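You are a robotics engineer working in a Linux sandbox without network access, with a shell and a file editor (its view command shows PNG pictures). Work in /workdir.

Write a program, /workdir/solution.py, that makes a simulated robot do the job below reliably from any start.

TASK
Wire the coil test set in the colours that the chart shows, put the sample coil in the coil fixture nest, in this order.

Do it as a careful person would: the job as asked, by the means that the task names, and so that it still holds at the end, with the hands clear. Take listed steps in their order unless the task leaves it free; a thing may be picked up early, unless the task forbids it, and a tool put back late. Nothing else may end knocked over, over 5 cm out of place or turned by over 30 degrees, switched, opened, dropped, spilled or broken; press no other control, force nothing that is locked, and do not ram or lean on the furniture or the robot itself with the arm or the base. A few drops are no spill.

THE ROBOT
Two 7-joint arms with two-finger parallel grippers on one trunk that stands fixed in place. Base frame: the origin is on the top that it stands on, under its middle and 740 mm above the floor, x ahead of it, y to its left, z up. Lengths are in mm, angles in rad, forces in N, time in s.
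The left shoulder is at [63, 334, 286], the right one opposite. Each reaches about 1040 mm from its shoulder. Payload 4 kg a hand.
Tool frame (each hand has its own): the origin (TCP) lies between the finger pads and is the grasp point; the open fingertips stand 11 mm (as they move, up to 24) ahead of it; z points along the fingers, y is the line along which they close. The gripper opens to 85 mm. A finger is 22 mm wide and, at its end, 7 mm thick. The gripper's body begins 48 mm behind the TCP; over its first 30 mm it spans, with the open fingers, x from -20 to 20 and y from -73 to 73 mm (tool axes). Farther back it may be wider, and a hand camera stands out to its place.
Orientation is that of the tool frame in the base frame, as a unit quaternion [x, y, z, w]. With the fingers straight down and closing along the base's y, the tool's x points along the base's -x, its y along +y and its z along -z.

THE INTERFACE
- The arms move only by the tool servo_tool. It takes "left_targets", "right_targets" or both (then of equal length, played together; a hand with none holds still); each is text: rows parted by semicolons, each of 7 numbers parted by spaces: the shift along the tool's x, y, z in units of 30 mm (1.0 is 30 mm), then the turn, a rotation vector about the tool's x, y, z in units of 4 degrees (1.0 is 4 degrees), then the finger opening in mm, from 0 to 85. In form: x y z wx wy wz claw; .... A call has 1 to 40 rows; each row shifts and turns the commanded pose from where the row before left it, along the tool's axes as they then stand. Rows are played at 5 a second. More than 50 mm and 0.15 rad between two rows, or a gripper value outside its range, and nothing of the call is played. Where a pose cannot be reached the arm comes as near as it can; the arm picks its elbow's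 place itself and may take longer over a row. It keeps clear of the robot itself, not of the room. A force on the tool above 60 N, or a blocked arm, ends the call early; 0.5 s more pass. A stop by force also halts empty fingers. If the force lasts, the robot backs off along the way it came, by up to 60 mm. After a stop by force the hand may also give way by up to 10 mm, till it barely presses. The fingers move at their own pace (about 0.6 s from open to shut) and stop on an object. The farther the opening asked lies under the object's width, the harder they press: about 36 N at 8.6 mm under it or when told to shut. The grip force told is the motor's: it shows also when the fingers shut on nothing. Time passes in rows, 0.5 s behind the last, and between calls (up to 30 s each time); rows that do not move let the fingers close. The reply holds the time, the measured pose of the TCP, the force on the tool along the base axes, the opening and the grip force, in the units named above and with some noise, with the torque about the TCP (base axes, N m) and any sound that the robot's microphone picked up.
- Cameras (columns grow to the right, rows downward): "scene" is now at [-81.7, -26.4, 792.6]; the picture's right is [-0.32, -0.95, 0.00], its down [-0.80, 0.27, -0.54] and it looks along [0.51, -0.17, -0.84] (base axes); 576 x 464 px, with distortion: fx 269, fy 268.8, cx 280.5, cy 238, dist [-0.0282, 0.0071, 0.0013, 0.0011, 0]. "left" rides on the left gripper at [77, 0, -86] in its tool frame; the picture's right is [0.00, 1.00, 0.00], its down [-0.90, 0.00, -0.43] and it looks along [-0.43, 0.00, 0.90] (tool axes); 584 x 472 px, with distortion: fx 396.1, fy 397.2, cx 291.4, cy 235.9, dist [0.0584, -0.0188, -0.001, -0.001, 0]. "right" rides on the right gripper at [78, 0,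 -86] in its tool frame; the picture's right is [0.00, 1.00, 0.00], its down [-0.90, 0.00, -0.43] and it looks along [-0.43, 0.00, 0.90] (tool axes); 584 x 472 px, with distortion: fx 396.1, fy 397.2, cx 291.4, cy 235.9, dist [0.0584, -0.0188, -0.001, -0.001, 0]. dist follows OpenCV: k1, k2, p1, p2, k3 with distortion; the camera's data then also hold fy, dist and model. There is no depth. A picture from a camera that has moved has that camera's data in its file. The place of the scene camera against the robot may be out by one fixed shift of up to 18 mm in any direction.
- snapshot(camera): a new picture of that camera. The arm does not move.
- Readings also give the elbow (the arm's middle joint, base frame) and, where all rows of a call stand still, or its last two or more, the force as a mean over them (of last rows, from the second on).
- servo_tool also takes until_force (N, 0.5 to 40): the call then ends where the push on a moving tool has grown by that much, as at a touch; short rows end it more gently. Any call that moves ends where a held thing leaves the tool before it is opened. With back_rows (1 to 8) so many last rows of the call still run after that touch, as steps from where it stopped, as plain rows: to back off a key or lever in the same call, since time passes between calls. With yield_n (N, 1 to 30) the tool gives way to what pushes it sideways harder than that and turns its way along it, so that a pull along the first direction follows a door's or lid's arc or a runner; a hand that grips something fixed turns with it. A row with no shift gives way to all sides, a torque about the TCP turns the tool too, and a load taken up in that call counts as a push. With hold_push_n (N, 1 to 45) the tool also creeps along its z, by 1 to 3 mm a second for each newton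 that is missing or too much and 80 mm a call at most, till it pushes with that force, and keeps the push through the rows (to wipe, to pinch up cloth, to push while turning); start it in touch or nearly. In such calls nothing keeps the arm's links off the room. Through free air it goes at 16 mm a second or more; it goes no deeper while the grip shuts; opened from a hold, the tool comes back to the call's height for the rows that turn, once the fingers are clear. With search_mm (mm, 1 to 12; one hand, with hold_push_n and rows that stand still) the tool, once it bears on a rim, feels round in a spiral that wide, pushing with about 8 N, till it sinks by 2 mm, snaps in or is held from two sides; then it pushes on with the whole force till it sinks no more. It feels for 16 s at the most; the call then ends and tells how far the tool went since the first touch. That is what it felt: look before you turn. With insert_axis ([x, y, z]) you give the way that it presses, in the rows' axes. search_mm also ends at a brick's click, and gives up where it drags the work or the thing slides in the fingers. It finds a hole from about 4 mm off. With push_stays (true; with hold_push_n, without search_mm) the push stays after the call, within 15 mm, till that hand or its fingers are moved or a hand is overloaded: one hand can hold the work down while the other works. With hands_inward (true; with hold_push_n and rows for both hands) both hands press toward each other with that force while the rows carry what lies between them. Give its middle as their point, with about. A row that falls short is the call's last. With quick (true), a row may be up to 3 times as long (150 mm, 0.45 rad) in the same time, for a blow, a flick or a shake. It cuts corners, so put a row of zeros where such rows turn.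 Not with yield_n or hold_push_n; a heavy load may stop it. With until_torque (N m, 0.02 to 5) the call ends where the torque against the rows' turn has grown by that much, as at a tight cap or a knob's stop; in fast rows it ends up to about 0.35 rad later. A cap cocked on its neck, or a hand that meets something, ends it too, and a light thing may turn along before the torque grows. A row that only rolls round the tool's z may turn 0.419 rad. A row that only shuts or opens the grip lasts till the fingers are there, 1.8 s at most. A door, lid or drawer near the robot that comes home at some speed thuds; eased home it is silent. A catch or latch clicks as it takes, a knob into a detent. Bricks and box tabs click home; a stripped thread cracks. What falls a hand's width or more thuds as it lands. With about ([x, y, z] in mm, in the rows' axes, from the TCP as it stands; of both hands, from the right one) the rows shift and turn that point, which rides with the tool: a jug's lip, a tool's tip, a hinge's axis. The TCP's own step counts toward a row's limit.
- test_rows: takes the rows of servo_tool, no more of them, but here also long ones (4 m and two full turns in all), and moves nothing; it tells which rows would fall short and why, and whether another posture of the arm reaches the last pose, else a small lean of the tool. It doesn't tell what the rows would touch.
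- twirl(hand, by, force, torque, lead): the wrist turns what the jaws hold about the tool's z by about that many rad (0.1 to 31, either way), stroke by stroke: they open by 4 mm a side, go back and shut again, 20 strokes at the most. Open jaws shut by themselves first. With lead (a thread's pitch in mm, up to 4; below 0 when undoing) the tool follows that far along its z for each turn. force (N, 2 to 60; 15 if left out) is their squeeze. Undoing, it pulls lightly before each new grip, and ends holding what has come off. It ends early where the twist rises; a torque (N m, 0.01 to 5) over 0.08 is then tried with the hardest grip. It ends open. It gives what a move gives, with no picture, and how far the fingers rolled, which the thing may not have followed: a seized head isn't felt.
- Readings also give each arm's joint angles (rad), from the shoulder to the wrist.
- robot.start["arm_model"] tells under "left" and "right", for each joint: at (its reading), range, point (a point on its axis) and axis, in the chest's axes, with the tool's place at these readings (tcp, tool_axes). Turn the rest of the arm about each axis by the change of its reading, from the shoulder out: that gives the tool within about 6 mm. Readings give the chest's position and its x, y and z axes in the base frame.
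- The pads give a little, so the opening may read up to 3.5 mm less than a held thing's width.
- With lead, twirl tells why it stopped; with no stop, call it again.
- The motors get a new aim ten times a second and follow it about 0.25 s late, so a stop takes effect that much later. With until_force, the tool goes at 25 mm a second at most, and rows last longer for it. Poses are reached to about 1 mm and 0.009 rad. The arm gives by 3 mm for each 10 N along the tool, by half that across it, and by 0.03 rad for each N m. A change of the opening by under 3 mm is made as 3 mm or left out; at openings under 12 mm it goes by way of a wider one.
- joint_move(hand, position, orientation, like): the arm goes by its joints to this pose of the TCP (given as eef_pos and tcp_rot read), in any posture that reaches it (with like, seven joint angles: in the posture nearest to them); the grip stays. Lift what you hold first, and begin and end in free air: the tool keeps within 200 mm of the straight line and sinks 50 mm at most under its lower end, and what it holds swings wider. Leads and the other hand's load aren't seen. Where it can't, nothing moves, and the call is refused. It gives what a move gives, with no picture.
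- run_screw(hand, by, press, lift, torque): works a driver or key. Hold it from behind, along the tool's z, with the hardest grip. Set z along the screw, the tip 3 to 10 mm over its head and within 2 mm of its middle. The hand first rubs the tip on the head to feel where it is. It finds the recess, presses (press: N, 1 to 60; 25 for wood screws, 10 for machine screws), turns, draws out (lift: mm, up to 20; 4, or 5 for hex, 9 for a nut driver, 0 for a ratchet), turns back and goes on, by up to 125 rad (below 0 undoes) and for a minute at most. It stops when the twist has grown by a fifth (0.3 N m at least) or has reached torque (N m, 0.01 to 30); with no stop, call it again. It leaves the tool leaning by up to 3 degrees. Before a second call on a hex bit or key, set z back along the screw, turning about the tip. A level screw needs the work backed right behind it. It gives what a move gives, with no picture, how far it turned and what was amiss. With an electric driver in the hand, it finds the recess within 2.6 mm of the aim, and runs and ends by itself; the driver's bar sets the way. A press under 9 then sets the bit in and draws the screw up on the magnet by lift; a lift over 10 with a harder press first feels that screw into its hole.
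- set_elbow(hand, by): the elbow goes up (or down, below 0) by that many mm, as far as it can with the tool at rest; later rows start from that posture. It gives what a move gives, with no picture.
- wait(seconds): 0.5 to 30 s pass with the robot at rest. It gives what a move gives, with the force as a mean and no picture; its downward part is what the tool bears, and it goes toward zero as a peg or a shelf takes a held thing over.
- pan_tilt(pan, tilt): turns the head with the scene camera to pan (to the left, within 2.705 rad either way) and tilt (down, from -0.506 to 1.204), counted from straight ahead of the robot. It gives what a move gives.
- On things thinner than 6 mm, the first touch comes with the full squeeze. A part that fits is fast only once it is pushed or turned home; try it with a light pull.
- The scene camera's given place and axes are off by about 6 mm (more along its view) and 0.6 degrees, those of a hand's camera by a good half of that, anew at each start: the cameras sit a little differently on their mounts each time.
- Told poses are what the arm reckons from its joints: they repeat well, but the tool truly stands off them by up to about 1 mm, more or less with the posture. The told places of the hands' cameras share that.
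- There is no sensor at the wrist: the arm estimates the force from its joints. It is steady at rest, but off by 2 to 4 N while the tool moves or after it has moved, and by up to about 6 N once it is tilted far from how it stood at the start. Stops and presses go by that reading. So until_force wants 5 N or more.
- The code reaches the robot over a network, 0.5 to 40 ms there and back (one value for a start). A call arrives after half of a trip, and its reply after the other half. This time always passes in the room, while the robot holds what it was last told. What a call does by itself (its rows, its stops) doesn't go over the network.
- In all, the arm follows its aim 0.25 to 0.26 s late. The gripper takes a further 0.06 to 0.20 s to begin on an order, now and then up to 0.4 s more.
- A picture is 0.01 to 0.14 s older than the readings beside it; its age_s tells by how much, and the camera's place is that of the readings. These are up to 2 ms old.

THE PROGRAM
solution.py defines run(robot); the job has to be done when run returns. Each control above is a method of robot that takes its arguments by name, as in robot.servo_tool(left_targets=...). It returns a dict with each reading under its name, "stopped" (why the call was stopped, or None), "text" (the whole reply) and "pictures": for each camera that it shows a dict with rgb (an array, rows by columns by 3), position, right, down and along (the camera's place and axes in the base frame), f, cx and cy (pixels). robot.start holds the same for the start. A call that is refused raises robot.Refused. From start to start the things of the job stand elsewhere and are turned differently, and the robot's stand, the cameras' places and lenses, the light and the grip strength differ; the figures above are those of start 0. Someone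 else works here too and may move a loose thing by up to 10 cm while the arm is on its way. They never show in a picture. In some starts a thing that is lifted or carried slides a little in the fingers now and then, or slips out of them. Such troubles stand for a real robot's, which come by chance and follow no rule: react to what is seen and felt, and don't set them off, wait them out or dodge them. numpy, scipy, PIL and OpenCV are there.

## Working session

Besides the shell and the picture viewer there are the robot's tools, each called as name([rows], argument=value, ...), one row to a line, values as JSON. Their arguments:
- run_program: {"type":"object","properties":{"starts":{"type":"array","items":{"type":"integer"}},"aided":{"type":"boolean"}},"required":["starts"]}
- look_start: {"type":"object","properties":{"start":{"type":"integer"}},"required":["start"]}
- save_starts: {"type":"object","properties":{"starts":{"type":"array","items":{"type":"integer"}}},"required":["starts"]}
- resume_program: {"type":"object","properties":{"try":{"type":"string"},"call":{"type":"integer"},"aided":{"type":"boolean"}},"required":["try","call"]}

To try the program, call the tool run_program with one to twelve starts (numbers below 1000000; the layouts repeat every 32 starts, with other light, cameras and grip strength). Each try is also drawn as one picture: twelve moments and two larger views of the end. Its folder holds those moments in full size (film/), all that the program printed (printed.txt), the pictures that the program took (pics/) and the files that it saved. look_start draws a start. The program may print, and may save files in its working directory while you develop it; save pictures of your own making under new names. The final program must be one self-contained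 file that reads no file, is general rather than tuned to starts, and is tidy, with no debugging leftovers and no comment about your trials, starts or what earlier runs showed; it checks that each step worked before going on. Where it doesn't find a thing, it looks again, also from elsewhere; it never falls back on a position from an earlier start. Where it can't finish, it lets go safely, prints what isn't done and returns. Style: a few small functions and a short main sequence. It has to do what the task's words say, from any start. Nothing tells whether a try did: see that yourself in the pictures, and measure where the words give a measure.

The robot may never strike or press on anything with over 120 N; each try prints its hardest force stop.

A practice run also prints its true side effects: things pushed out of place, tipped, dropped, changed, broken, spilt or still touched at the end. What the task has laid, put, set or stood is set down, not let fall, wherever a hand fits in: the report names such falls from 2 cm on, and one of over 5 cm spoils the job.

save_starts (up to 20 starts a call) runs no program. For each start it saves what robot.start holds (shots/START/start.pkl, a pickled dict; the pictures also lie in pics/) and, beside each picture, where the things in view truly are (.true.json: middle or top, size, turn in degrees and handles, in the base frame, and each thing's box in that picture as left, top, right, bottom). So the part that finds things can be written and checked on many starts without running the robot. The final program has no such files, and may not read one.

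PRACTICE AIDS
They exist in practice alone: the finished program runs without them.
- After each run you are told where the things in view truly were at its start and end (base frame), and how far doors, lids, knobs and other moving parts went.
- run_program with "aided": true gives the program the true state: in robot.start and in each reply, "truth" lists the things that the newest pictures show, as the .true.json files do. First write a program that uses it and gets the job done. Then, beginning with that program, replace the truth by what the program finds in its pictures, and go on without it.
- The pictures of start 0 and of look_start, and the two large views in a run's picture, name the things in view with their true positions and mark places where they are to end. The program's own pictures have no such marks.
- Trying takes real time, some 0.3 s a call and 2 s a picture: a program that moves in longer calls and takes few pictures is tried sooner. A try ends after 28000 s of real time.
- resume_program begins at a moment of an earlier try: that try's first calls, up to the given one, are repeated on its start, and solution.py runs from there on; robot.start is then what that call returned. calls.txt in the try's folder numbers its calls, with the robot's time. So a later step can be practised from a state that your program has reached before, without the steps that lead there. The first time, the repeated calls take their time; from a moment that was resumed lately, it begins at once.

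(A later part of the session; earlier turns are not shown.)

```bash
cd /workdir && ls && wc -l src/*.py dev/*.py && cat src/a_base.py src/b_hand.py
```

```text
__pycache__
build.sh
cal0.pkl
cal0.py
cam0.py
dev
dv.py
e1.py
e2.py
e3.py
e4.py
e5.py
e6.py
e7.py
e8.py
e9.py
ed.py
ev.py
feat.py
fitev.py
fitset.pkl
fitset.py
kin0.py
lib0.py
mkresume.py
mont.py
pics
runs
said.py
sd.sh
seq.py
shots
solution.py
src
src_018
src_022
sstat.py
start0
t.py
t2.py
t3.py
t4.py
t5.py
t6.py
top.py
tp.py
tugs.py
undef.py
v
   255 src/a_base.py
   238 src/b_hand.py
   120 src/c_setup.py
   220 src/d_sight.py
   253 src/e_survey.py
   194 src/f_plan.py
   333 src/g_wire.py
   105 src/h_coil.py
    14 src/z_main.py
    37 dev/collect.py
    43 dev/exp.py
    38 dev/log.py
    18 dev/pull.py
    20 dev/run.py
    19 dev/state.py
  1907 total
"""Wires the coil test set as its chart shows, then puts the sample coil in the fixture's nest.

The arm on the side of the leads does the work. Places are given in the bench frame: x runs along
the row of sockets from left to right, y points into the sockets, z is the height over the bench.
"""
from dataclasses import dataclass, replace
from functools import cache, cached_property
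from itertools import combinations, permutations, product, takewhile

import cv2
import numpy as np
from scipy import ndimage
from scipy.optimize import least_squares, minimize
from scipy.spatial.transform import Rotation

UP = np.array([0.0, 0.0, 1.0])
INWARD = np.array([0.0, 1.0, 0.0])
COLOURS = ("red", "yellow", "green", "blue", "black")
HUES = {"red": 0.0, "yellow": 48.0, "green": 133.0, "blue": 220.0}
CASE_TOP = 64.0  # height of the instruments
OPEN = 85.0
SHUT = 0.0
TRAVEL_Z = 170.0  # the empty hand changes its posture at this height or above


class Unfinished(Exception):
    """The job can't be taken any further."""


# ---------------------------------------------------------------- geometry

def vec(*values):
    return np.array(values, float)


def norm(vector):
    return np.linalg.norm(vector, axis=-1)


def turn(vector):
    """Rotation matrix of a rotation vector."""
    return cv2.Rodrigues(np.asarray(vector, float))[0]


def turn_between(first, second):
    """Rotation vector, in the first frame's axes, that leads to the second frame."""
    return Rotation.from_matrix(first.T @ second).as_rotvec()


def level(heading):
    return vec(np.cos(heading), np.sin(heading), 0.0)


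def heading_of(vector):
    return np.arctan2(vector[1], vector[0])


def wrap(angle, period=2 * np.pi):
    return (angle + period / 2) % period - period / 2


def disc(diameter):
    return cv2.getStructuringElement(cv2.MORPH_ELLIPSE, (diameter, diameter))


def opened(mask, diameter):
    return cv2.morphologyEx(mask.astype(np.uint8), cv2.MORPH_OPEN, disc(diameter)) > 0


def grown(mask, diameter):
    return cv2.dilate(mask.astype(np.uint8), disc(diameter)) > 0


def largest_blob(mask):
    labels, count = ndimage.label(mask)
    return labels == 1 + np.argmax(np.bincount(labels.ravel())[1:]) if count else mask


def attitude(heading, lean=0.0, roll=0.0, flipped=False):
    """Tool axes with the fingers down, leaning forward along a heading and rolled about it (rad).

    The camera is behind the fingers and looks ahead; flipped, it is ahead and looks back.
    """
    ahead = level(heading)
    z = np.sin(lean) * ahead - np.cos(lean) * UP
    x = (np.cos(lean) * ahead + np.sin(lean) * UP) * (1 if flipped else -1)
    return turn(roll * ahead) @ np.column_stack([x, np.cross(z, x), z])


@dataclass
class Pose:
    at: np.ndarray
    axes: np.ndarray

    def __call__(self, points):
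        """Points of this frame, in the outer frame."""
        return self.at + np.asarray(points, float) @ self.axes.T

    def __matmul__(self, other):
        return Pose(self(other.at), self.axes @ other.axes)

    def __add__(self, shift):
        return Pose(self.at + shift, self.axes)

    def __sub__(self, shift):
        return self + -shift

    def inverse(self):
        return Pose(-self.at @ self.axes, self.axes.T)

    def toward(self, other, share):
        return Pose(self.at + share * (other.at - self.at),
                    self.axes @ turn(share * turn_between(self.axes, other.axes)))

    def at_height(self, z):
        return self + (z - self.at[2]) * UP


def small_move(values):
    """Pose of a shift (mm) followed by a rotation vector."""
    return Pose(np.asarray(values[:3], float), turn(values[3:6]))


def lattice(*values):
    """All points whose coordinates are taken from the given lists."""
    return np.array(list(product(*values)), float)


def circle(radius, z, count=36):
    return np.array([radius * level(2 * np.pi * k / count) + z * UP for k in range(count)])


def climb(score, start, steps):
    """The values near `start` with the highest score."""
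    best = vec(*start)
    for scale in (1.0, 0.5):
        simplex = np.vstack([best, best + scale * np.diag(steps)])
        best = minimize(lambda values: -score(values), best, method="Nelder-Mead",
                        options=dict(initial_simplex=simplex, xatol=0.02, fatol=1e-4, maxfev=250)).x
    return best


class Grid:
    """A raster on a plane: a corner, and the steps from column to column and from row to row."""

    def __init__(self, corner, across, down, columns, rows):
        self.corner, self.across, self.down = vec(*corner), vec(*across), vec(*down)
        self.shape, self.step = (int(rows), int(columns)), norm(self.across)

    @classmethod
    def flat(cls, low, high, z, step):
        return cls((low[0], low[1], z), (step, 0, 0), (0, step, 0),
                   (high[0] - low[0]) / step, (high[1] - low[1]) / step)

    def point(self, row, column):
        return self.corner + np.multiply.outer(row, self.down) + np.multiply.outer(column, self.across)

    def points(self):
        return self.point(*np.indices(self.shape))

    def cells(self, points):
        """Row and column indices of the cells nearest to the points."""
        offset = (np.asarray(points) - self.corner) / self.step ** 2
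        return tuple(np.clip(np.rint(offset @ axis).astype(int), 0, size - 1)
                     for axis, size in zip((self.down, self.across), self.shape))


class View:
    """A picture with the pose of its camera, and the pixels that are left out of account."""

    def __init__(self, picture, camera, hidden=None):
        self.picture, self.camera, self.rgb = picture, camera, picture["rgb"]
        self.hidden = np.zeros(self.rgb.shape[:2], bool) if hidden is None else hidden

    def without(self, mask):
        return View(self.picture, self.camera, self.hidden | mask)

    def project(self, points):
        local = self.camera.inverse()(points)
        flat = np.clip(local[..., :2] / np.maximum(local[..., 2:], 1.0), -1.5, 1.5)
        x, y, pic = flat[..., 0], flat[..., 1], self.picture
        k1, k2, p1, p2, k3 = pic.get("dist", np.zeros(5))
        r2 = x * x + y * y
        gain = 1 + r2 * (k1 + r2 * (k2 + r2 * k3))
        column = x * gain + 2 * p1 * x * y + p2 * (r2 + 2 * x * x)
        row = y * gain + 2 * p2 * x * y + p1 * (r2 + 2 * y * y)
        return np.stack([pic["cx"] + pic["f"] * column, pic["cy"] + pic.get("fy", pic["f"]) * row], -1)

    def sample(self, image, points):
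        """Values of a picture-sized image at a list or raster of points in space; 0 outside the picture."""
        pixels = np.float32(self.project(points))
        values = cv2.remap(np.asarray(image, np.float32), pixels.reshape(-1, *pixels.shape[-2:]), None,
                           cv2.INTER_LINEAR)
        return values.reshape(pixels.shape[:-1] + image.shape[2:])

    def sees(self, points):
        return self.sample(self.free, points) > 0.99

    def rays(self):
        """The direction in which each pixel looks."""
        pic = self.picture
        lens = np.array([[pic["f"], 0, pic["cx"]], [0, pic.get("fy", pic["f"]), pic["cy"]], [0, 0, 1]])
        pixels = np.float32(np.indices(self.hidden.shape)[::-1].reshape(2, -1).T)
        flat = cv2.undistortPoints(pixels[:, None], lens, vec(*pic.get("dist", np.zeros(5))))
        return np.insert(flat.reshape(*self.hidden.shape, 2), 2, 1.0, axis=-1) @ self.camera.axes.T

    def box(self, low, high):
        """Mask of the pixels that show an upright box."""
        spans = (np.array([low, high]) - self.camera.at)[:, None, None] / (self.rays() + 1e-9)
        return np.maximum(spans.min(0).max(-1), 0) < spans.max(0).min(-1)

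    def outline(self, points):
        """Mask of the pixels covered by the convex hull of some points in space."""
        mask = np.zeros(self.rgb.shape[:2], np.uint8)
        cv2.fillConvexPoly(mask, cv2.convexHull(np.rint(self.project(points)).astype(np.int32)), 1)
        return mask > 0

    @cached_property
    def free(self):
        return np.float32(~self.hidden)

    @cached_property
    def hsv(self):
        """Hue, saturation and value, with the grey parts made neutral and of value 1."""
        rgb = cv2.GaussianBlur(np.float32(self.rgb), (0, 0), 0.7)
        grey = (np.ptp(rgb, axis=-1) < 0.27 * rgb.max(-1)) & (rgb.max(-1) > 45) & ~self.hidden
        rgb /= np.median(rgb[grey], axis=0) if grey.any() else 100.0
        return cv2.split(cv2.cvtColor(rgb, cv2.COLOR_RGB2HSV))

    @cached_property
    def shade(self):
        """The brightness against that of the surroundings."""
        levels = np.uint8(np.clip(100 * np.where(self.hidden, 1.0, self.hsv[2]), 5, 255))
        window = int(24 * self.picture["f"] / max(self.camera.at[2], 100)) | 1  # 96 mm of the bench
        around = cv2.blur(np.float32(cv2.medianBlur(levels[::4, ::4].copy(), window)), (3, 3))
        return 100 * self.hsv[2] / cv2.resize(around, levels.shape[::-1])

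    @cached_property
    def inks(self):
        """For each colour, how strongly each pixel shows it, from 0 to 1."""
        hue, saturation, value = self.hsv
        vivid = np.clip(np.minimum(saturation / 0.5 - 0.35, saturation * value / 0.35), 0, 1)
        inks = {colour: vivid * np.clip(3.5 - np.abs(wrap(hue - own, 360)) / 7, 0, 1) for colour, own in HUES.items()}
        inks["black"] = np.clip((0.85 - self.shade) / 0.5, 0, 1) * np.clip(1 - 2 * cv2.dilate(vivid, disc(3)), 0, 1)
        return {colour: ink * self.free for colour, ink in inks.items()}

    @cached_property
    def uncovered(self):
        """For each colour, how far each pixel is neither hidden nor taken by a thing of another colour."""
        others = {colour: sum(self.inks[other] for other in HUES if other != colour) for colour in COLOURS}
        return {colour: self.free * np.clip(1 - 2 * cv2.dilate(ink, disc(3)), 0, 1) for colour, ink in others.items()}


def camera_of(picture):
    return Pose(vec(*picture["position"]), np.column_stack([picture[k] for k in ("right", "down", "along")]))


# ---------------------------------------------------------------- the arm

UPPER_ARM, FOREARM, WRIST_TO_TCP = 421.0, 314.5, 309.5
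JOINT_LIMITS = vec(2.9, 2.1, 2.6, 2.47, 2.5, 1.95, 2.9)  # a little inside the true ones
SWIVELS = np.radians(np.arange(-60, 61, 10))
HAND_CORNERS = np.vstack([lattice((0,), (-25, 25), (20,)), lattice((0,), (-65, 0, 65), (-60,)), (95, 0, -90)])
FINGER_HALF_WIDTH = 11.0
FINGER_THICKNESS = 7.5
# Sections through a finger and its links: distance from the tip, half width, thickness.
FINGER_SECTIONS = ((0, 11, 7.5), (18, 11, 8.5), (30, 12, 17), (42, 14, 28), (52, 19, 33))


def tip_reach(opening):
    """How far the fingertips stand ahead of the TCP at an opening."""
    return np.sqrt(57.5 ** 2 - (opening / 2 - 5.7) ** 2) - 33.2


def finger_sections(opening, side):
    """Corners of each section through one finger, in tool axes."""
    return [lattice((-half, half), (side * opening / 2, side * (opening / 2 + thick)),
                        (tip_reach(opening) - back,)) for back, half, thick in FINGER_SECTIONS]


@cache
def hand_points(opening):
    """Points on the outside of the fingers, the gripper's body and the camera, in tool axes."""
    parts = []
    for side in (-1, 1):
        sections = finger_sections(opening, side) + [lattice((-19, 19), (side * 20, side * 67), (-66,))]
        parts += [a + share * (b - a) for a, b in zip(sections, sections[1:]) for share in (0, 0.33, 0.67)]
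    parts.append(lattice((-20, 0, 20), (-67, -33, 0, 33, 67), (-66, -85)))
    parts.append(lattice((-40, 0, 40), (-44, 0, 44), (-85, -140)))
    parts.append(lattice((60, 96), (-22, 0, 22), (-78, -115)))
    return np.vstack(parts)


def wrist_in_front(tool):
    """Whether the wrist keeps clear of the chart behind the instruments."""
    return tool((0, 0, -WRIST_TO_TCP))[1] < 130


def euler_zyz(matrices):
    """Angles of z-y-z turns, the middle one positive, for a stack of rotation matrices."""
    return (np.arctan2(matrices[:, 1, 2], matrices[:, 0, 2]), np.arccos(np.clip(matrices[:, 2, 2], -1, 1)),
            np.arctan2(matrices[:, 2, 1], -matrices[:, 2, 0]))


def postures(shoulder, mirror, pose):
    """Joint angles that reach a pose (base frame) for each swivel of the elbow, and the strain of each."""
    line = pose((0, 0, -WRIST_TO_TCP)) - shoulder
    span = norm(line)
    if not 230 < span < UPPER_ARM + FOREARM - 5:
        return np.zeros((len(SWIVELS), 7)), np.full(len(SWIVELS), np.inf)
    line = line / span
    side = np.cross(UP, line) / norm(np.cross(UP, line))
    hinge = np.outer(np.cos(SWIVELS), side) + np.outer(np.sin(SWIVELS), np.cross(line, side))
    rise = np.arccos((UPPER_ARM ** 2 + span ** 2 - FOREARM ** 2) / (2 * UPPER_ARM * span))
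    upper = np.cos(rise) * line + np.sin(rise) * np.cross(line, hinge)
    fore = (span * line - UPPER_ARM * upper) / FOREARM
    q1, q2, q3 = euler_zyz(np.stack([np.cross(hinge, upper), hinge, upper], -1))
    back = np.abs(q3) > 2.0
    q1, q2, q3 = wrap(q1 + np.pi * back), np.where(back, -q2, q2), wrap(q3 + np.pi * back)
    q4 = np.arccos(np.sum(upper * fore, -1))
    q5, q6, q7 = euler_zyz(np.stack([np.cross(hinge, fore), hinge, fore], 1) @ (pose.axes * (-1, -1, 1)))
    joints = np.column_stack([mirror * q1, q2, -mirror * q3, q4, -mirror * q5, q6, -mirror * q7])
    margins = np.column_stack([JOINT_LIMITS - np.abs(joints), q6 - 0.25, upper[:, 2] + 0.15])
    sag = np.clip((0.35 - upper[:, 2]) / 0.3, 0, None)  # the elbow should stay high over the bench
    strain = SWIVELS ** 2 + sag ** 2 + np.sum(np.clip(1 - margins / 0.3, 0, None) ** 2, -1)
    return joints, np.where(margins.min(-1) < 0, np.inf, strain)


class Hand:
    """One arm with its gripper and camera. Poses are given in `frame`."""

    def __init__(self, robot, side, frame):
        self.robot, self.side, self.frame = robot, side, frame
        self.mount = small_move(np.zeros(6))  # the camera's true seat against the told one
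        self.reading, self.claw = robot.start, OPEN
        self.aim = self.pose
        self.told_seat = (frame @ self.pose).inverse() @ camera_of(robot.start["pictures"][side])
        joint = vec(*robot.start["arm_model"][side]["point"][0]) + robot.start["chest position"]
        self.foot, self.shoulder = joint * (1, 1, 0), vec(joint[0], joint[1], robot.start["chest position"][2])

    def read(self, name):
        return self.reading[f"{self.side}_{name}"]

    @property
    def pose(self):
        told = Pose(vec(*self.read("eef_pos")), Rotation.from_quat(self.read("tcp_rot")).as_matrix())
        return self.frame.inverse() @ told

    @property
    def width(self):
        return self.read("gripper_width")

    @property
    def force(self):
        return vec(*self.reading.get(f"{self.side}_mean force", self.read("force"))) @ self.frame.axes

    def heard(self, sound):
        return sound in self.reading.get("heard", "")

    def shift_frame(self, change):
        self.frame, self.aim = self.frame @ change, change.inverse() @ self.aim

    def plan(self, *poses):
        """The strain of passing through some poses, and the best joint angles for the first."""
        total, first, last = 0.0, None, None
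        for pose in poses:
            joints, strain = postures(self.shoulder, 1 if self.side == "right" else -1, self.frame @ pose)
            corners = (self.frame @ pose)(HAND_CORNERS) - self.foot
            if np.any(norm(corners[:, :2]) < np.where(corners[:, 2] > 180, 90, 60)):  # the arm's own column
                strain += np.inf
            if last is not None:
                strain = np.where(np.abs(joints - last)[:, [0, 4, 6]].max(-1) < 2.2, strain, np.inf)
            last = joints[np.argmin(strain)]
            total, first = max(total, strain.min()), last if first is None else first
            if total == np.inf:
                break
        return total, first

    def rows(self, poses, step):
        """Rows that lead from the present aim through the poses, `step` mm at a time at most."""
        rows, last = [], self.aim
        for pose in poses:
            spin = turn_between(last.axes, pose.axes)
            count = int(np.ceil(max(norm(pose.at - last.at) / step, norm(spin) / min(0.14, step / 200), 0.5)))
            for k in range(count):
                shift = (pose.at - last.at) @ last.toward(pose, k / count).axes
                rows.append([*shift / count / 30, *spin / count / np.radians(4), self.claw])
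            last = pose
        return rows

    def targets(self, rows):
        return {f"{self.side}_targets": "; ".join(" ".join(f"{v:.4f}" for v in row) for row in rows)}

    def play(self, rows, **options):
        """Play rows; False if the call was stopped or fell short."""
        for first in range(0, len(rows), 40):
            self.reading = self.robot.servo_tool(**self.targets(rows[first:first + 40]), **options)
            if self.reading["stopped"] or "out of reach" in self.reading["text"]:
                self.aim = self.pose
                return False
        return True

    def arrived(self, pose):
        return norm(self.pose.at - pose.at) < 4 and norm(turn_between(self.pose.axes, pose.axes)) < 0.04

    def move(self, *poses, step=40.0, **options):
        """Go through the poses on straight lines; True if nothing cut the move short."""
        if not self.play(self.rows(poses, step) + [[0] * 6 + [self.claw]] * 2, **options):
            return self.arrived(poses[-1]) and not options
        self.aim = poses[-1]
        return True

    def grip(self, opening):
        self.claw = opening
        self.play([[0] * 6 + [opening]])
        return self.width

    def swing(self, pose, joints):
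        """Go to a pose in free air by the joints, into the posture nearest to the given one."""
        goal = self.frame @ pose
        try:
            self.reading = self.robot.joint_move(
                hand=self.side, position=goal.at.tolist(), like=joints.tolist(),
                orientation=Rotation.from_matrix(goal.axes).as_quat().tolist())
        except self.robot.Refused:
            return False
        self.aim = pose if self.arrived(pose) else self.pose
        return self.arrived(pose)

    def travel(self, pose, joints=None):
        """Take the empty hand over everything on the bench to a pose, in a good posture."""
        joints = self.plan(pose)[1] if joints is None else joints
        if np.abs(joints - self.read("joint angles")).max() < 0.9 and min(self.aim.at[2], pose.at[2]) > 80:
            if self.move(pose):
                return True
        if self.aim.at[2] < TRAVEL_Z - 5:
            self.move(self.aim.at_height(TRAVEL_Z))
        inward = (self.frame.inverse()(self.foot) - pose.at) * (1, 1, 0)
        high = min((pose.at_height(max(pose.at[2], TRAVEL_Z)) + share * inward for share in (0, 0.04, 0.08)),
                   key=lambda place: self.plan(place)[0] == np.inf)
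        if self.swing(high, joints) or self.rest() and (self.swing(high, joints) or self.move(high)):
            return self.arrived(pose) or self.move(pose)
        return False

    def rest(self):
        """Go to a place in free air from which the arm can set out in any direction."""
        pose = self.frame.inverse() @ Pose(self.foot * (1, 0.85, 0) + (350, 0, 300),
                                           attitude(-np.sign(self.foot[1]) * np.pi / 2))
        return self.swing(pose, self.plan(pose)[1]) or self.move(pose)

    def look(self):
        picture = self.robot.snapshot(camera=self.side)["pictures"][self.side]
        view = View(picture, self.frame.inverse() @ camera_of(picture) @ self.mount)
        return view.without(self.finger_mask(view))

    def finger_mask(self, view):
        hidden = np.zeros(view.rgb.shape[:2], bool)
        for side in (-1, 1):
            sections = finger_sections(self.width, side) + [lattice((-19, 19), (side * 20, side * 75), (-45,))]
            hidden |= view.outline(self.pose(np.vstack(sections[:3])))
            hidden |= view.outline(self.pose(np.vstack(sections[1:])))
        return grown(hidden, 9)

    def camera_seat(self):
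        """The camera's pose in tool axes."""
        return self.told_seat @ self.mount

    def facing(self, point, axes, distance, dip=0.0):
        """The tool pose that shows a point at a distance, `dip` rad under the picture's middle."""
        return Pose(point - axes @ self.camera_seat()(distance * vec(0, np.sin(dip), np.cos(dip))), axes)

    def viewpoints(self, eye, point, headings):
        """Poses that show a point from a place, or from near that place, each with its cost and joint angles."""
        seat, sight = self.camera_seat(), (point - eye) / norm(point - eye)
        for heading, lean in product(np.radians(headings), np.radians(range(-70, 41, 11))):
            axes = attitude(heading, lean)
            ahead = axes @ seat.axes @ vec(0, -0.12, 0.99)
            off = np.arccos(np.clip(ahead @ sight, -1, 1))
            line = sight if off < 0.3 else ahead + 0.3 / off * (sight - ahead)
            pose = Pose(point - norm(point - eye) * line / norm(line) - axes @ seat.at, axes)
            strain, joints = self.plan(pose)
            if strain < np.inf and pose(hand_points(self.claw))[:, 2].min() > 80 and wrist_in_front(pose):
                effort = 0.4 * np.abs(joints - self.read("joint angles")).max()
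                yield strain + effort + off + 6 * max(off - 0.3, 0), pose, joints

    def look_from(self, eye, point, headings=range(0, 360, 30)):
        """A picture of a point from a place, or else from farther off; None if the arm gets to neither."""
        for stretch in (1.0, 1.25, 1.5):
            choices = self.viewpoints(point + stretch * (eye - point), point, headings)
            for _, pose, joints in sorted(choices, key=lambda choice: choice[0])[:3]:
                if self.travel(pose, joints):
                    return self.look()
        return None
```

```bash
cd /workdir && cat src/h_coil.py src/z_main.py dev/log.py dev/run.py build.sh
```

```text
# ---------------------------------------------------------------- the coil

COIL_WIDTHS, COIL_OPENING = (29.0, 38.0), 52.0
COIL_GRIP = 40.0  # the grasp point's height over the coil's feet
# Shifts (mm) and turns (degrees) with which the coil is tried in the nest.
NEST_TRIES = [(0, 0, 0), (0, 0, 6), (0, 0, -6), (2.5, 0, 0), (-2.5, 0, 0), (0, 2.5, 0), (0, -2.5, 0), (0, 0, 12), (0, 0, -12),
              *lattice((-2.5, 2.5), (-2.5, 2.5), (0,))]


def measure_coil(hand, guess):
    """The coil's pose from close by, on the bench or on the instruments; None if it doesn't stand near the guess."""
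    views = look_closely(hand, guess + 25 * UP, INWARD, 190.0)
    spots = [spot_coil(view, Grid.flat(guess - 130, guess + 130, z, 2.0)) for view in views for z in (0.0, NEST_FLOOR)]
    places = [at for likeness, at in spots if likeness > 0.5]
    say("coil likeness", [(round(float(l), 2), at) for l, at in spots])
    if not places:
        return None
    return fit_coil(views, max(places, key=lambda at: sum(coil_likeness(view, at) for view in views)))


def nest_path(tool, goal):
    """Tool poses that lift the coil well over the nest's rim and carry it there."""
    first, last = (pose.at_height(NEST_RIM + 22 + COIL_GRIP) for pose in (tool, goal))
    return [first.toward(last, share) for share in (0, 0.33, 0.67, 1)]


def plan_coil(hand, test_set, relief, coil):
    """The tool poses that take the coil and set it in the nest with its plate square to the rim."""
    best = np.inf, None, None
    for lean, heading, flipped in product(range(0, 81, 10), range(0, 360, 15), (False, True)):
        tool = Pose(coil.at + COIL_GRIP * UP, attitude(np.radians(heading), np.radians(lean), 0.0, flipped))
        room = min(relief.room(tool(hand_points(opening))) for opening in (COIL_OPENING, 35.0))
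        cost = lean / 30 + max(4 - room, 0) / 2
        if room < 0.5 or cost + hand.plan(tool)[0] >= best[0]:
            continue
        for quarter in range(4):
            goal = Pose(test_set.nest, turn(quarter * np.pi / 2 * UP)) @ coil.inverse() @ tool
            total = (cost + norm(turn_between(tool.axes, goal.axes)) / 3
                     + hand.plan(tool + HOVER, tool, *nest_path(tool, goal), goal)[0])
            if total < best[0] and wrist_in_front(goal):
                best = total, tool, goal
    return best[1:]


def winding_in_hand(hand):
    """Where the hand's picture shows the winding of the coil between the fingers (pixels)."""
    view = hand.look()
    near = view.outline(hand.pose(lattice((-24, 24), (-17, 17), (-15, 50))))
    pixels = np.argwhere(largest_blob(opened(near & (view.inks["yellow"] > 0.5), 21)))
    return pixels.mean(0) if len(pixels) else np.zeros(2)


def set_down(hand, tool):
    """Lower the held coil till it bears; True if that is no higher than planned."""
    if hand.move(tool + 16 * UP, until_force=8):
        hand.aim = hand.pose
        hand.move(tool - 10 * UP, step=3, until_force=6)
    say("lowered", hand.pose.at - tool.at, hand)
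    hand.move(hand.pose)
    return hand.pose.at[2] < tool.at[2] + 3


def carry_coil(hand, test_set, tool, goal):
    """Take the held coil to the nest; where it slides in the fingers or won't go down, put it back where it stood."""
    way, winding = nest_path(tool, goal), winding_in_hand(hand)
    for x, y, angle in NEST_TRIES if hand.move(*way, until_force=12) else ():
        now = winding_in_hand(hand)  # dev
        say("winding", winding, now)
        if norm(winding_in_hand(hand) - winding) > 6:
            break
        if set_down(hand, Pose(test_set.nest + (x, y, 0), turn(np.radians(angle) * UP)) @ (goal - test_set.nest)):
            return True
    if hand.width > COIL_WIDTHS[0]:
        hand.move(hand.aim.at_height(way[0].at[2]), way[0], until_force=12)
        set_down(hand, tool)
    return False


def place_coil(hand, test_set, sight):
    """Put the coil in the nest, and see that it stands there."""
    tag("coil")
    coil = None if sight.coil is None else measure_coil(hand, sight.coil)
    for _ in range(6):
        if coil is None:
            sight = survey(hand, test_set, sight.plugged)
            coil = None if sight.coil is None else measure_coil(hand, sight.coil)
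            continue
        tool, goal = plan_coil(hand, test_set, Relief(test_set, replace(sight, coil=None)), coil)
        say("coil", coil.at, np.degrees(heading_of(coil.axes[:, 0])), None if tool is None else (tool.axes[:, 2], goal.axes[:, 2]))
        if tool is None:
            break
        seated = False
        if pinch(hand, tool, COIL_OPENING, COIL_WIDTHS):
            tag("coil held")
            seated = carry_coil(hand, test_set, tool, goal)
            let_go(hand, COIL_OPENING)
        hand.grip(OPEN)
        tag("coil placed")
        coil = measure_coil(hand, test_set.nest if seated else hand.aim.at * (1, 1, 0) + coil.at[2] * UP)
        say("placed", seated, None if coil is None else coil.at - test_set.nest)
        if seated and coil is not None and norm(coil.at - test_set.nest) < 4:
            return
    raise Unfinished("the coil isn't in its nest")


def run(robot):
    try:
        frame = find_layout(robot)
        hand, spare = (Hand(robot, side, frame) for side in ("right", "left")[::1 if frame.axes[0, 0] > 0 else -1])
        park(spare)
        test_set = study_test_set(hand)
        say("set", test_set)
        sight = wire(hand, test_set)
        place_coil(hand, test_set, sight)
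        print("The test set is wired and the coil is in its nest.")
    except Unfinished as reason:
        print("Not done:", reason)


# ---- dev: log of all views
import pickle, traceback
np.set_printoptions(suppress=True, precision=1, linewidth=170)
LOG = dict(views=[], tag='', extra={})
_look = Hand.look
def _logged_look(self):
    view = _look(self)
    LOG['views'].append(dict(at=view.camera.at, axes=view.camera.axes, hidden=np.packbits(view.hidden), tag=LOG['tag'], side=self.side,
        frame=(self.frame.at, self.frame.axes), pose=(self.pose.at, self.pose.axes), width=self.width, clock=self.reading['clock'],
        truth=LOG.get('truth'), picture={k: v for k, v in view.picture.items() if k != 'rgb'}))
    return view
Hand.look = _logged_look
class Spy:
    def __init__(self, robot):
        self._robot = robot; LOG['calls'] = []; LOG['start'] = {k: v for k, v in robot.start.items()}
    def __getattr__(self, name):
        item = getattr(self._robot, name)
        if name in ('start', 'Refused'): return item
        def call(**kw):
            try:
                reply = item(**kw)
            except self._robot.Refused as e:
                LOG['calls'].append((name, kw, str(e))); raise
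            if name == 'snapshot': LOG['truth'] = reply.get('truth')
            slim = dict(reply); slim['pictures'] = {c: {k: v for k, v in p.items() if k != 'rgb'} for c, p in (reply.get('pictures') or {}).items()}
            LOG['calls'].append((name, kw, slim))
            return reply
        return call
def logged(main):
    def run(robot):
        try:
            main(Spy(robot))
        except Exception:
            print(traceback.format_exc()[-900:])
        pickle.dump(LOG, open('log.pkl', 'wb'))
    return run


LOG['said'] = []
def tag(name): LOG['tag'] = name
def say(*items):
    out = []
    for it in items:
        if isinstance(it, Hand):
            r = it.reading; text = r['text']
            out.append('[t%d #%d w%.1f F%s %s %s]' % (r['clock'], len(LOG['calls']), it.width, np.round(it.read('force')).astype(int).tolist(), (r['stopped'] or '')[:70], text[text.find('heard'):][:20].split('\n')[0] if 'heard' in text else ''))
        elif isinstance(it, Plug): out.append('%s%s h%d r%d s%.2f' % (it.colour, it.at, np.degrees(it.heading), np.degrees(it.rise), it.score))
        elif isinstance(it, Grasp):
            out.append('cost %.1f' % it.cost + ('' if it.tool is None else ' z%.1f open%d zaxis%s held%s' % (it.tool.at[2], it.opening, np.round(it.tool.axes[:, 2] * 100).astype(int), it.held.at)))
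        elif isinstance(it, Sight):
            out.append('loose ' + ' '.join('%s(%d,%d)' % (p.colour[:3], *p.at[:2]) for p in it.loose) + ' | in ' + ''.join(str(k) for k in sorted(it.plugged)) + ' | coil %s' % it.coil)
        elif isinstance(it, TestSet): LOG['extra']['set'] = dict(it.__dict__); out.append('%s' % it.nest)
        elif isinstance(it, float): out.append('%.2f' % it)
        else: out.append(str(it))
    LOG['said'].append('v%d ' % len(LOG['views']) + ' '.join(out))
run = logged(run)
#!/bin/bash
# build.sh [devfile...]: concatenates the sources and optional dev hooks into solution.py
cd /workdir; cat src/*.py "$@" > solution.py; python3 -m py_compile solution.py
```

```bash
cd /workdir && cat src/c_setup.py src/d_sight.py
```

```text
# ---------------------------------------------------------------- the test set

FIXTURE_HALF_DEPTH = 55.0
SOCKET_COUNT = 10


def spot_layout(picture):
    """A rough bench frame from a scene picture: at the blue fixture's face, facing the chart."""
    view = View(picture, camera_of(picture))
    points = Grid.flat((0, -640), (1100, 640), CASE_TOP, 4).points()
    flat = view.sample(view.rgb, points)
    red, green, blue = np.moveaxis(flat / np.median(flat[np.abs(points[..., 1]) < 300], axis=0), -1, 0)
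    top = largest_blob(opened((blue > 1.5 * red + 0.05) & (blue > 1.15 * green), 3))
    if top.sum() < 450:
        return None
    middle = np.mean(np.percentile(points[top], (3, 97), axis=0), axis=0)
    printed = np.abs(np.gradient(np.log(green + 0.1), axis=1)) > 0.08  # the chart has many edges across the row
    beside = [np.all(np.abs(points - middle - (50, side * 250, 0)) < (220, 130, 1), -1) for side in (1, -1)]
    left, right = (printed[area].mean() for area in beside)
    if max(left, right) < 1.5 * min(left, right):
        return None
    axes = turn(UP * (0.0 if left > right else np.pi))
    return Pose(middle * (1, 1, 0) - FIXTURE_HALF_DEPTH * axes[:, 1], axes)


def find_layout(robot):
    frame = spot_layout(robot.start["pictures"]["scene"])
    for pan in (0.0, -0.4, 0.4):
        if frame is None:
            robot.pan_tilt(pan=pan, tilt=1.0)
            frame = spot_layout(robot.snapshot(camera="scene")["pictures"]["scene"])
    if frame is None:
        raise Unfinished("the test set wasn't found")
    return frame


def park(hand):
    """Lift the spare hand over the chart to its own side, out of the other's way."""
    hand.move(hand.aim.at_height(440.0))
    place = hand.frame.inverse()(hand.foot + (260, 0, 440))
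    if not hand.travel(min((Pose(place, attitude(heading, 0.2)) for heading in np.radians(range(0, 360, 45))),
                           key=lambda pose: hand.plan(pose)[0])):
        raise Unfinished("the spare hand is in the way")


def spot_sockets(view, face):
    """Pixels of the sockets (dark discs round a metal ring) on an upright plane near y = face."""
    grid = Grid((view.camera.at[0] - 320, face, 62), (0.5, 0, 0), (0, 0, -0.5), 1280, 128)
    radius = np.hypot(*(np.indices((49, 49)) - 24)) / 2
    pattern = np.clip(2 * (radius - 8.75), 0, 1) + 0.8 * np.clip(1.3 - 2 * np.abs(radius - 2.85), 0, 1)
    score = cv2.matchTemplate(view.sample(view.rgb.max(-1), grid.points()),
                              cv2.GaussianBlur(pattern.astype(np.float32), (0, 0), 1), cv2.TM_CCOEFF_NORMED)
    found = []
    for row, column in np.argwhere((score == cv2.dilate(score, disc(31)))[1:-1, 1:-1] & (score[1:-1, 1:-1] > 0.86)) + 1:
        down, across = score[row - 1:row + 2, column], score[row, column - 1:column + 2]
        shift = [0.5 * (a - c) / (a - 2 * b + c - 1e-9) for a, b, c in (down, across)]
        point = grid.point(row + 24 + shift[0], column + 24 + shift[1])
        if view.sees(point + lattice((-9, 9), (0,), (-9, 9))).all():
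            found.append(point)
    return found


def fit_sockets(hand, sightings, places):
    """Fit the row of sockets and the camera's seat to the sightings (told camera, picture, socket, pixel).

    Returns the row's frame, the sockets in that frame and the typical miss in pixels.
    """
    def unpack(values):
        row = Pose(vec(0, values[6], 0), turn(UP * values[7]))
        return row, np.column_stack([values[9:], np.zeros(len(places)), np.full(len(places), values[8])])

    def misses(values):
        row, sockets = unpack(values)
        seen = [View(picture, camera @ small_move(values)).project(row(sockets[index])) - pixel
                for camera, picture, index, pixel in sightings]
        return np.concatenate([*seen, values[:3] / 30, values[3:6] / 0.03, values[6:8] / (100, 0.2)])

    start = np.r_[np.zeros(6), np.mean(places, 0)[1], 0.0, np.mean(places, 0)[2], np.array(places)[:, 0]]
    fit = least_squares(misses, start, loss="soft_l1", f_scale=0.5, x_scale="jac")
    hand.mount = small_move(fit.x)
    return (*unpack(fit.x), np.median(np.abs(fit.fun)))


def socket_viewpoints(hand):
    """Poses that show the instruments' faces: first from the front, then from all angles."""
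    shots = [(0, 0, 30, 330), (0, 0, 42, 200), (-260, 0, 30, 330), (240, 0, 30, 330), (0, 0, 0, 190),
             (0, 45, 20, 220), (0, -45, 20, 220), (-330, 0, 20, 240), (200, 0, 20, 220),
             (-180, 0, 35, 380), (150, 0, 35, 380), (-380, 20, 25, 300), (330, -20, 25, 300)]
    for x, yaw, lean, distance in shots:
        poses = [hand.facing(vec(x, 0, 30), attitude(np.radians(90 + yaw), np.radians(lean), np.radians(roll)),
                             distance, dip=-0.05) for roll in (0, 15, -15, 30, -30)]
        costs = [hand.plan(pose)[0] + 0.3 * k for k, pose in enumerate(poses)]
        if min(costs) < np.inf:
            yield poses[np.argmin(costs)]


def find_sockets(hand):
    """Find all sockets, calibrate the hand's camera on them and set the bench frame by their row."""
    places, sightings = [], []
    for count, pose in enumerate(socket_viewpoints(hand), 1):
        if not hand.travel(pose):
            continue
        view = hand.look()
        for point in spot_sockets(view, np.mean(places, 0)[1] if places else 0.0):
            gaps = [abs(point[0] - place[0]) for place in places]
            if not gaps or min(gaps) > 24:
                places.append(point)
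            index = np.argmin([abs(point[0] - place[0]) for place in places])
            sightings.append((view.camera @ hand.mount.inverse(), view.picture, index, view.project(point)))
        if count < 2 or len(places) < 3:
            continue
        row, sockets, miss = fit_sockets(hand, sightings, places)
        places = list(row(sockets))
        sure = sockets[np.bincount([sighting[2] for sighting in sightings]) > (count < 11)]
        if count >= 9 and len(sure) == SOCKET_COUNT and miss < 0.6:
            hand.shift_frame(row)
            return sure[np.argsort(sure[:, 0])]
    raise Unfinished("the sockets weren't all found")


# ---------------------------------------------------------------- finding plugs

PLUG_HALF_WIDTH, PLUG_HALF_LENGTH, PIN_LENGTH = 6.5, 16.0, 16.0
CABLE_RADIUS = 2.0
PLUG_LINE = lattice((-20, 0, 18), (0,), (0,))
PLUG_FRONT = lattice(range(0, 35), (-2, 0, 2), (0,))
# Probes on a plug's outline, along it (toward the pin) and across it.
BODY = lattice(range(-14, 15, 2), (-4.5, -1.5, 1.5, 4.5))
FLANKS = lattice(range(-14, 15, 2), (-10.5, 10.5))
TAIL = lattice(range(-32, -17, 2), (-1, 1))
SHOULDERS = lattice(range(-24, -17), (-6, 6))
PIN = lattice(range(19, 31), (0,))
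PIN_FLANKS = lattice(range(19, 31), (-3.5, 3.5))
HALF_EDGE = np.array([(u, 6.9, 0, 1) for u in range(-12, 13, 2)]
                     + [(u, 6 + u / 8, 0, 1) for u in range(-25, -17)]
                     + [(14.6, 5.5, 0.7, 0.7), (-14.6, 5.5, -0.7, 0.7)] * 3 + [(16.3, 3.2, 1, 0), (16.3, 1, 1, 0)] * 2)
EDGE = np.vstack([HALF_EDGE, HALF_EDGE * (1, -1, 1, -1)])  # places on the edge, with the outward direction


@dataclass(eq=False)
class Plug:
    colour: str
    at: np.ndarray  # the middle of its body
    heading: float
    rise: float = 0.0
    score: float = 0.0

    @property
    def pose(self):
        """Its x points along the pin."""
        return Pose(self.at, turn(self.heading * UP) @ turn((0, -self.rise, 0)))


def probe(view, image, at, axis, probes):
    """Values of an image on the plane through a plug's axis that faces the camera; 0 where hidden."""
    across = np.cross(axis, at - view.camera.at)
    frame = np.stack(np.broadcast_arrays(axis, across / norm(across)[..., None]), -2)
    return view.sample(image, at[..., None, :] + probes @ frame)


def pin_gleam(view, at, axis):
    ridge = probe(view, view.shade, at, axis, PIN) - probe(view, view.shade, at, axis, PIN_FLANKS).reshape(
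        *np.broadcast_shapes(at.shape, axis.shape)[:-1], -1, 2).max(-1)
    return np.clip(ridge, -0.1, 0.5).mean(-1)


def share_of(view, colour, at, axis, probes, least=0.3):
    """The share of the probes in sight that show a colour; at least the share `least` counts as in sight."""
    ink, seen = (probe(view, image, at, axis, probes).mean(-1) for image in (view.inks[colour], view.free))
    return ink / np.maximum(seen, least)


def seated_likeness(view, colour, at):
    """Near 1 where a plug of this colour sits in a socket."""
    body, flanks, tail, shoulders = (share_of(view, colour, at, INWARD, probes, least) for probes, least in (
        (BODY, 0.4), (FLANKS, 0.3), (TAIL, 0.8), (SHOULDERS, 0.3)))
    return body - 0.6 * flanks + 0.35 * (tail - shoulders)


def loose_likeness(view, colour, at, axis):
    """Well over 1 where a plug of this colour lies so, also under another cable; less on bare cables."""
    ink, seen = (probe(view, image[colour], at, axis, BODY) for image in (view.inks, view.uncovered))
    full, seen = (values.reshape(*values.shape[:-1], -1, 4).min(-1).mean(-1) for values in (ink, seen))
    beside = share_of(view, colour, at, axis, FLANKS) + share_of(view, colour, at, axis, PIN)
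    return 1.15 * full + 0.5 * np.minimum(full / np.maximum(seen, 0.4), 1) - 0.5 * beside + 0.9 * pin_gleam(view, at, axis)


def edge_contrast(view, plug, swell=0.0):
    """How well a plug's outline, widened by `swell` for the blur, follows the edges in a picture."""
    axis = plug.pose.axes[:, 0]
    image, gain = (view.shade, -2.0) if plug.colour == "black" else (view.inks[plug.colour], 1.0)
    inside, outside, beyond = (EDGE[:, :2] + (swell + out) * EDGE[:, 2:] for out in (-1.1, 1.1, 2.0))
    step = probe(view, image, plug.at, axis, inside) - probe(view, image, plug.at, axis, outside)
    seen = probe(view, view.free, plug.at, axis, beyond) > 0.99
    return np.mean(seen * np.clip(gain * step, -1, 1)) + 0.3 * pin_gleam(view, plug.at, axis)


def likeliest_plug(view, colour, point):
    """The best fit of a plug that lies near a point, in coarse steps and then in fine ones."""
    plug = Plug(colour, point, 0.0)
    for shifts, turns in ((np.arange(-12, 13, 4), range(0, 360, 15)), (np.arange(-3, 4, 1.5), range(-10, 11, 5))):
        places, headings = plug.at + lattice(shifts, shifts, (0,)), plug.heading + np.radians(turns)
        scores = loose_likeness(view, colour, places[:, None], np.array([level(heading) for heading in headings]))
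        place, heading = np.unravel_index(np.argmax(scores), scores.shape)
        plug = Plug(colour, places[place], headings[heading], score=scores.max())
    return plug


def spot_plugs(view, grid):
    """The plugs that a picture shows lying on a grid's plane."""
    found, points = [], grid.points()
    for colour in COLOURS:
        ink, seen = (view.sample(image[colour], points) for image in (view.inks, view.uncovered))
        near, wide = (cv2.GaussianBlur(ink, (0, 0), reach) / np.maximum(cv2.GaussianBlur(seen, (0, 0), reach), 0.7)
                      for reach in (5 / grid.step, 14 / grid.step))
        peaks = (near > 0.55) & (near - wide > 0.18) & (near == cv2.dilate(near, disc(int(24 / grid.step) | 1)))
        found += [likeliest_plug(view, colour, point) for point in points[peaks][np.argsort(-near[peaks])[:10]]]
    return [plug for plug in found if plug.score > 1.05 and view.sees(plug.pose(PLUG_LINE + 3 * UP)).all()]


def raised_guess(views, plug):
    """A plug's likeliest place, heading and rise over all pictures, also where it rests on other cables."""
    turns = np.radians(lattice([*range(-20, 21, 5), *range(160, 201, 5)], (-24, -12, 0, 12, 24))) + (plug.heading, 0)
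    axes = np.array([np.cos(rise) * level(heading) + np.sin(rise) * UP for heading, rise in turns])
    best = plug
    for z in PLUG_HALF_WIDTH + np.arange(0, 19, 3):
        places = Pose(plug.at * (1, 1, 0), plug.pose.axes)(lattice(range(-12, 13, 3), range(-6, 7, 2), (z,)))
        scores = np.mean([loose_likeness(view, plug.colour, places[:, None], axes) for view in views], axis=0)
        scores -= 0.004 * z + (np.abs(turns[:, 1]) > (z - 2) / 20)  # neither end can be under the bench
        place, way = np.unravel_index(np.argmax(scores), scores.shape)
        if best is plug or scores.max() > best.score:
            best = Plug(plug.colour, places[place], *turns[way], scores.max())
    return best


def fit_plug(views, plug):
    """Refine a plug's place, with its height and rise, from pictures taken from different places."""
    def placed(values):
        return replace(plug, at=values[:3], heading=values[3], rise=values[4])

    def score(values):
        doubt = (2e-3 * abs(values[2] - PLUG_HALF_WIDTH) + 0.3 * values[4] ** 2 + 0.01 * values[5] ** 2
                 + max(PLUG_HALF_WIDTH - values[2], 0))
        return np.mean([edge_contrast(view, placed(values), values[5]) for view in views]) - doubt
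    best = max((climb(score, (*guess.at, guess.heading, guess.rise, 0.2), (1.5, 1.5, 2.0, 0.07, 0.1, 0.4))
                for guess in (plug, raised_guess(views, plug))), key=score)
    if best[2] < PLUG_HALF_WIDTH + 3.2 and abs(best[4]) < 0.1:  # it lies flat on the bench
        best[2], best[4] = PLUG_HALF_WIDTH, 0.0
    return placed(best)


# ---------------------------------------------------------------- finding the coil and its nest

COIL_RADIUS, COIL_HEIGHT, COIL_PLATE = 17.7, 42.0, 12.0  # its square plate stands on short legs
NEST_FLOOR, NEST_RIM = 62.0, 74.0


def square(half, z):
    """Points along the sides of a square."""
    side = np.arange(-0.9, 1, 0.1)
    return np.vstack([lattice(side * half, (-half, half), (z,)), lattice((-half, half), side * half, (z,))])


def coil_hull(at, margin=0.0):
    return at + np.vstack([circle(COIL_RADIUS + margin, z) for z in (COIL_PLATE, COIL_HEIGHT)])


def coil_likeness(view, at):
    """Near 1 where the coil stands: a round black top, with its yellow winding seen under it."""
    top = np.vstack([circle(radius, COIL_HEIGHT) for radius in (9, 12, 15)])
    black, around = (view.sample(view.inks["black"], at + ring).mean() for ring in (top, circle(24, COIL_HEIGHT)))
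    winding = view.outline(coil_hull(at, -2)) & ~view.outline(at + circle(COIL_RADIUS + 1, COIL_HEIGHT))
    yellow = (view.inks["yellow"][winding].sum() + 5) / (winding.sum() + 10)
    return black - around - 0.5 + min(yellow, 0.5)


def spot_coil(view, grid):
    """The likeliest place of the coil on a grid's plane, after its likeness."""
    ink = view.sample(view.inks["black"], grid.points() + COIL_HEIGHT * UP)
    near, wide = (cv2.GaussianBlur(ink, (0, 0), reach / grid.step) for reach in (9, 25))
    peaks = (near - wide > 0.25) & (near - wide == cv2.dilate(near - wide, disc(9)))
    places = [at + shift for at in grid.points()[peaks][:12] for shift in lattice(*[(-3, 0, 3)] * 2, (0,))]
    return max(((coil_likeness(view, at), at) for at in places), key=lambda pair: pair[0], default=(0.0, None))


def darkening(view, inside, outside):
    """How much darker the points inside an outline are than those outside, where both are seen."""
    inner, outer = (np.minimum(view.sample(view.shade, points), 1) for points in (inside, outside))
    return np.mean((view.sees(inside) & view.sees(outside)) * (outer - inner))


def fit_coil(views, guess):
    """The coil's pose: its place by its round top, its turn by its square plate."""
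    def top_fit(values):
        rings = [values + circle(COIL_RADIUS + out, COIL_HEIGHT, 72) for out in (-1.2, 1.2)]
        return np.mean([darkening(view, *rings) for view in views]) - 0.002 * (values[2] - guess[2]) ** 2

    def plate_fit(angle):
        sides = [Pose(at, turn(angle * UP))(square(18.7 + out, COIL_PLATE)) for out in (-1.5, 1.5)]
        return sum(darkening(view, *sides) for view in around)

    at = np.r_[climb(top_fit, guess, (2, 2, 2))[:2], guess[2]]
    around = [view.without(view.outline(coil_hull(at, 0.5))) for view in views]
    angles = np.radians(np.arange(90))
    scores = ndimage.gaussian_filter1d([plate_fit(angle) for angle in angles], 3, mode="wrap")
    return Pose(at, turn(angles[np.argmax(scores)] * UP))


def fit_nest(view, guess):
    """The middle of the nest's floor, found by its pale square rim; None if it isn't there."""
    grid = Grid.flat(guess - 60, guess + 60, NEST_RIM, 0.5)
    away = np.abs(np.indices((129, 129)) - 64).max(0) / 2
    pale = view.sample(view.rgb[..., 0], grid.points())
    score = cv2.matchTemplate(pale, np.float32(np.abs(away - 23) < 2.5), cv2.TM_CCOEFF_NORMED)
    row, column = np.unravel_index(np.argmax(score), score.shape)
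    return grid.point(row + 64, column + 64) + (NEST_FLOOR - NEST_RIM) * UP if score.max() > 0.5 else None


# ---------------------------------------------------------------- reading the chart

def chart_colours(view):
    """The colours of the chart's row of dots from left to right, or None if they can't be read."""
    _, saturation, value = view.hsv
    inks = dict(view.inks, black=0.5 * (1 - saturation))
    marks = cv2.morphologyEx(value * (1 - saturation), cv2.MORPH_BLACKHAT, disc(25))
    blots = cv2.morphologyEx(marks, cv2.MORPH_OPEN, disc(7))
    labels, count = ndimage.label((blots > 0.4) & (blots > 0.85 * cv2.dilate(blots, disc(11))) & ~view.hidden)
    dots = np.array(ndimage.center_of_mass(blots, labels, range(1, count + 1)))
    rightward = np.diff(view.project(view.camera((0, 0, 300)) + lattice((0, 10), (0,), (0,))), axis=0)[0, ::-1]
    for first, last in combinations(dots, 2):
        along = (last - first) / norm(last - first)
        row = dots[np.abs((dots - first) @ (along[1], -along[0])) < 3]
        if len(row) == SOCKET_COUNT and abs(along @ rightward) > 0.9 * norm(rightward):
            spots = np.rint(row[np.argsort(row @ rightward)]).astype(int)
            colours = [max(COLOURS, key=lambda colour: inks[colour][r - 2:r + 3, c - 2:c + 3].sum()) for r, c in spots]
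            if all(colours.count(colour) == 2 for colour in COLOURS):
                return colours
    return None
```

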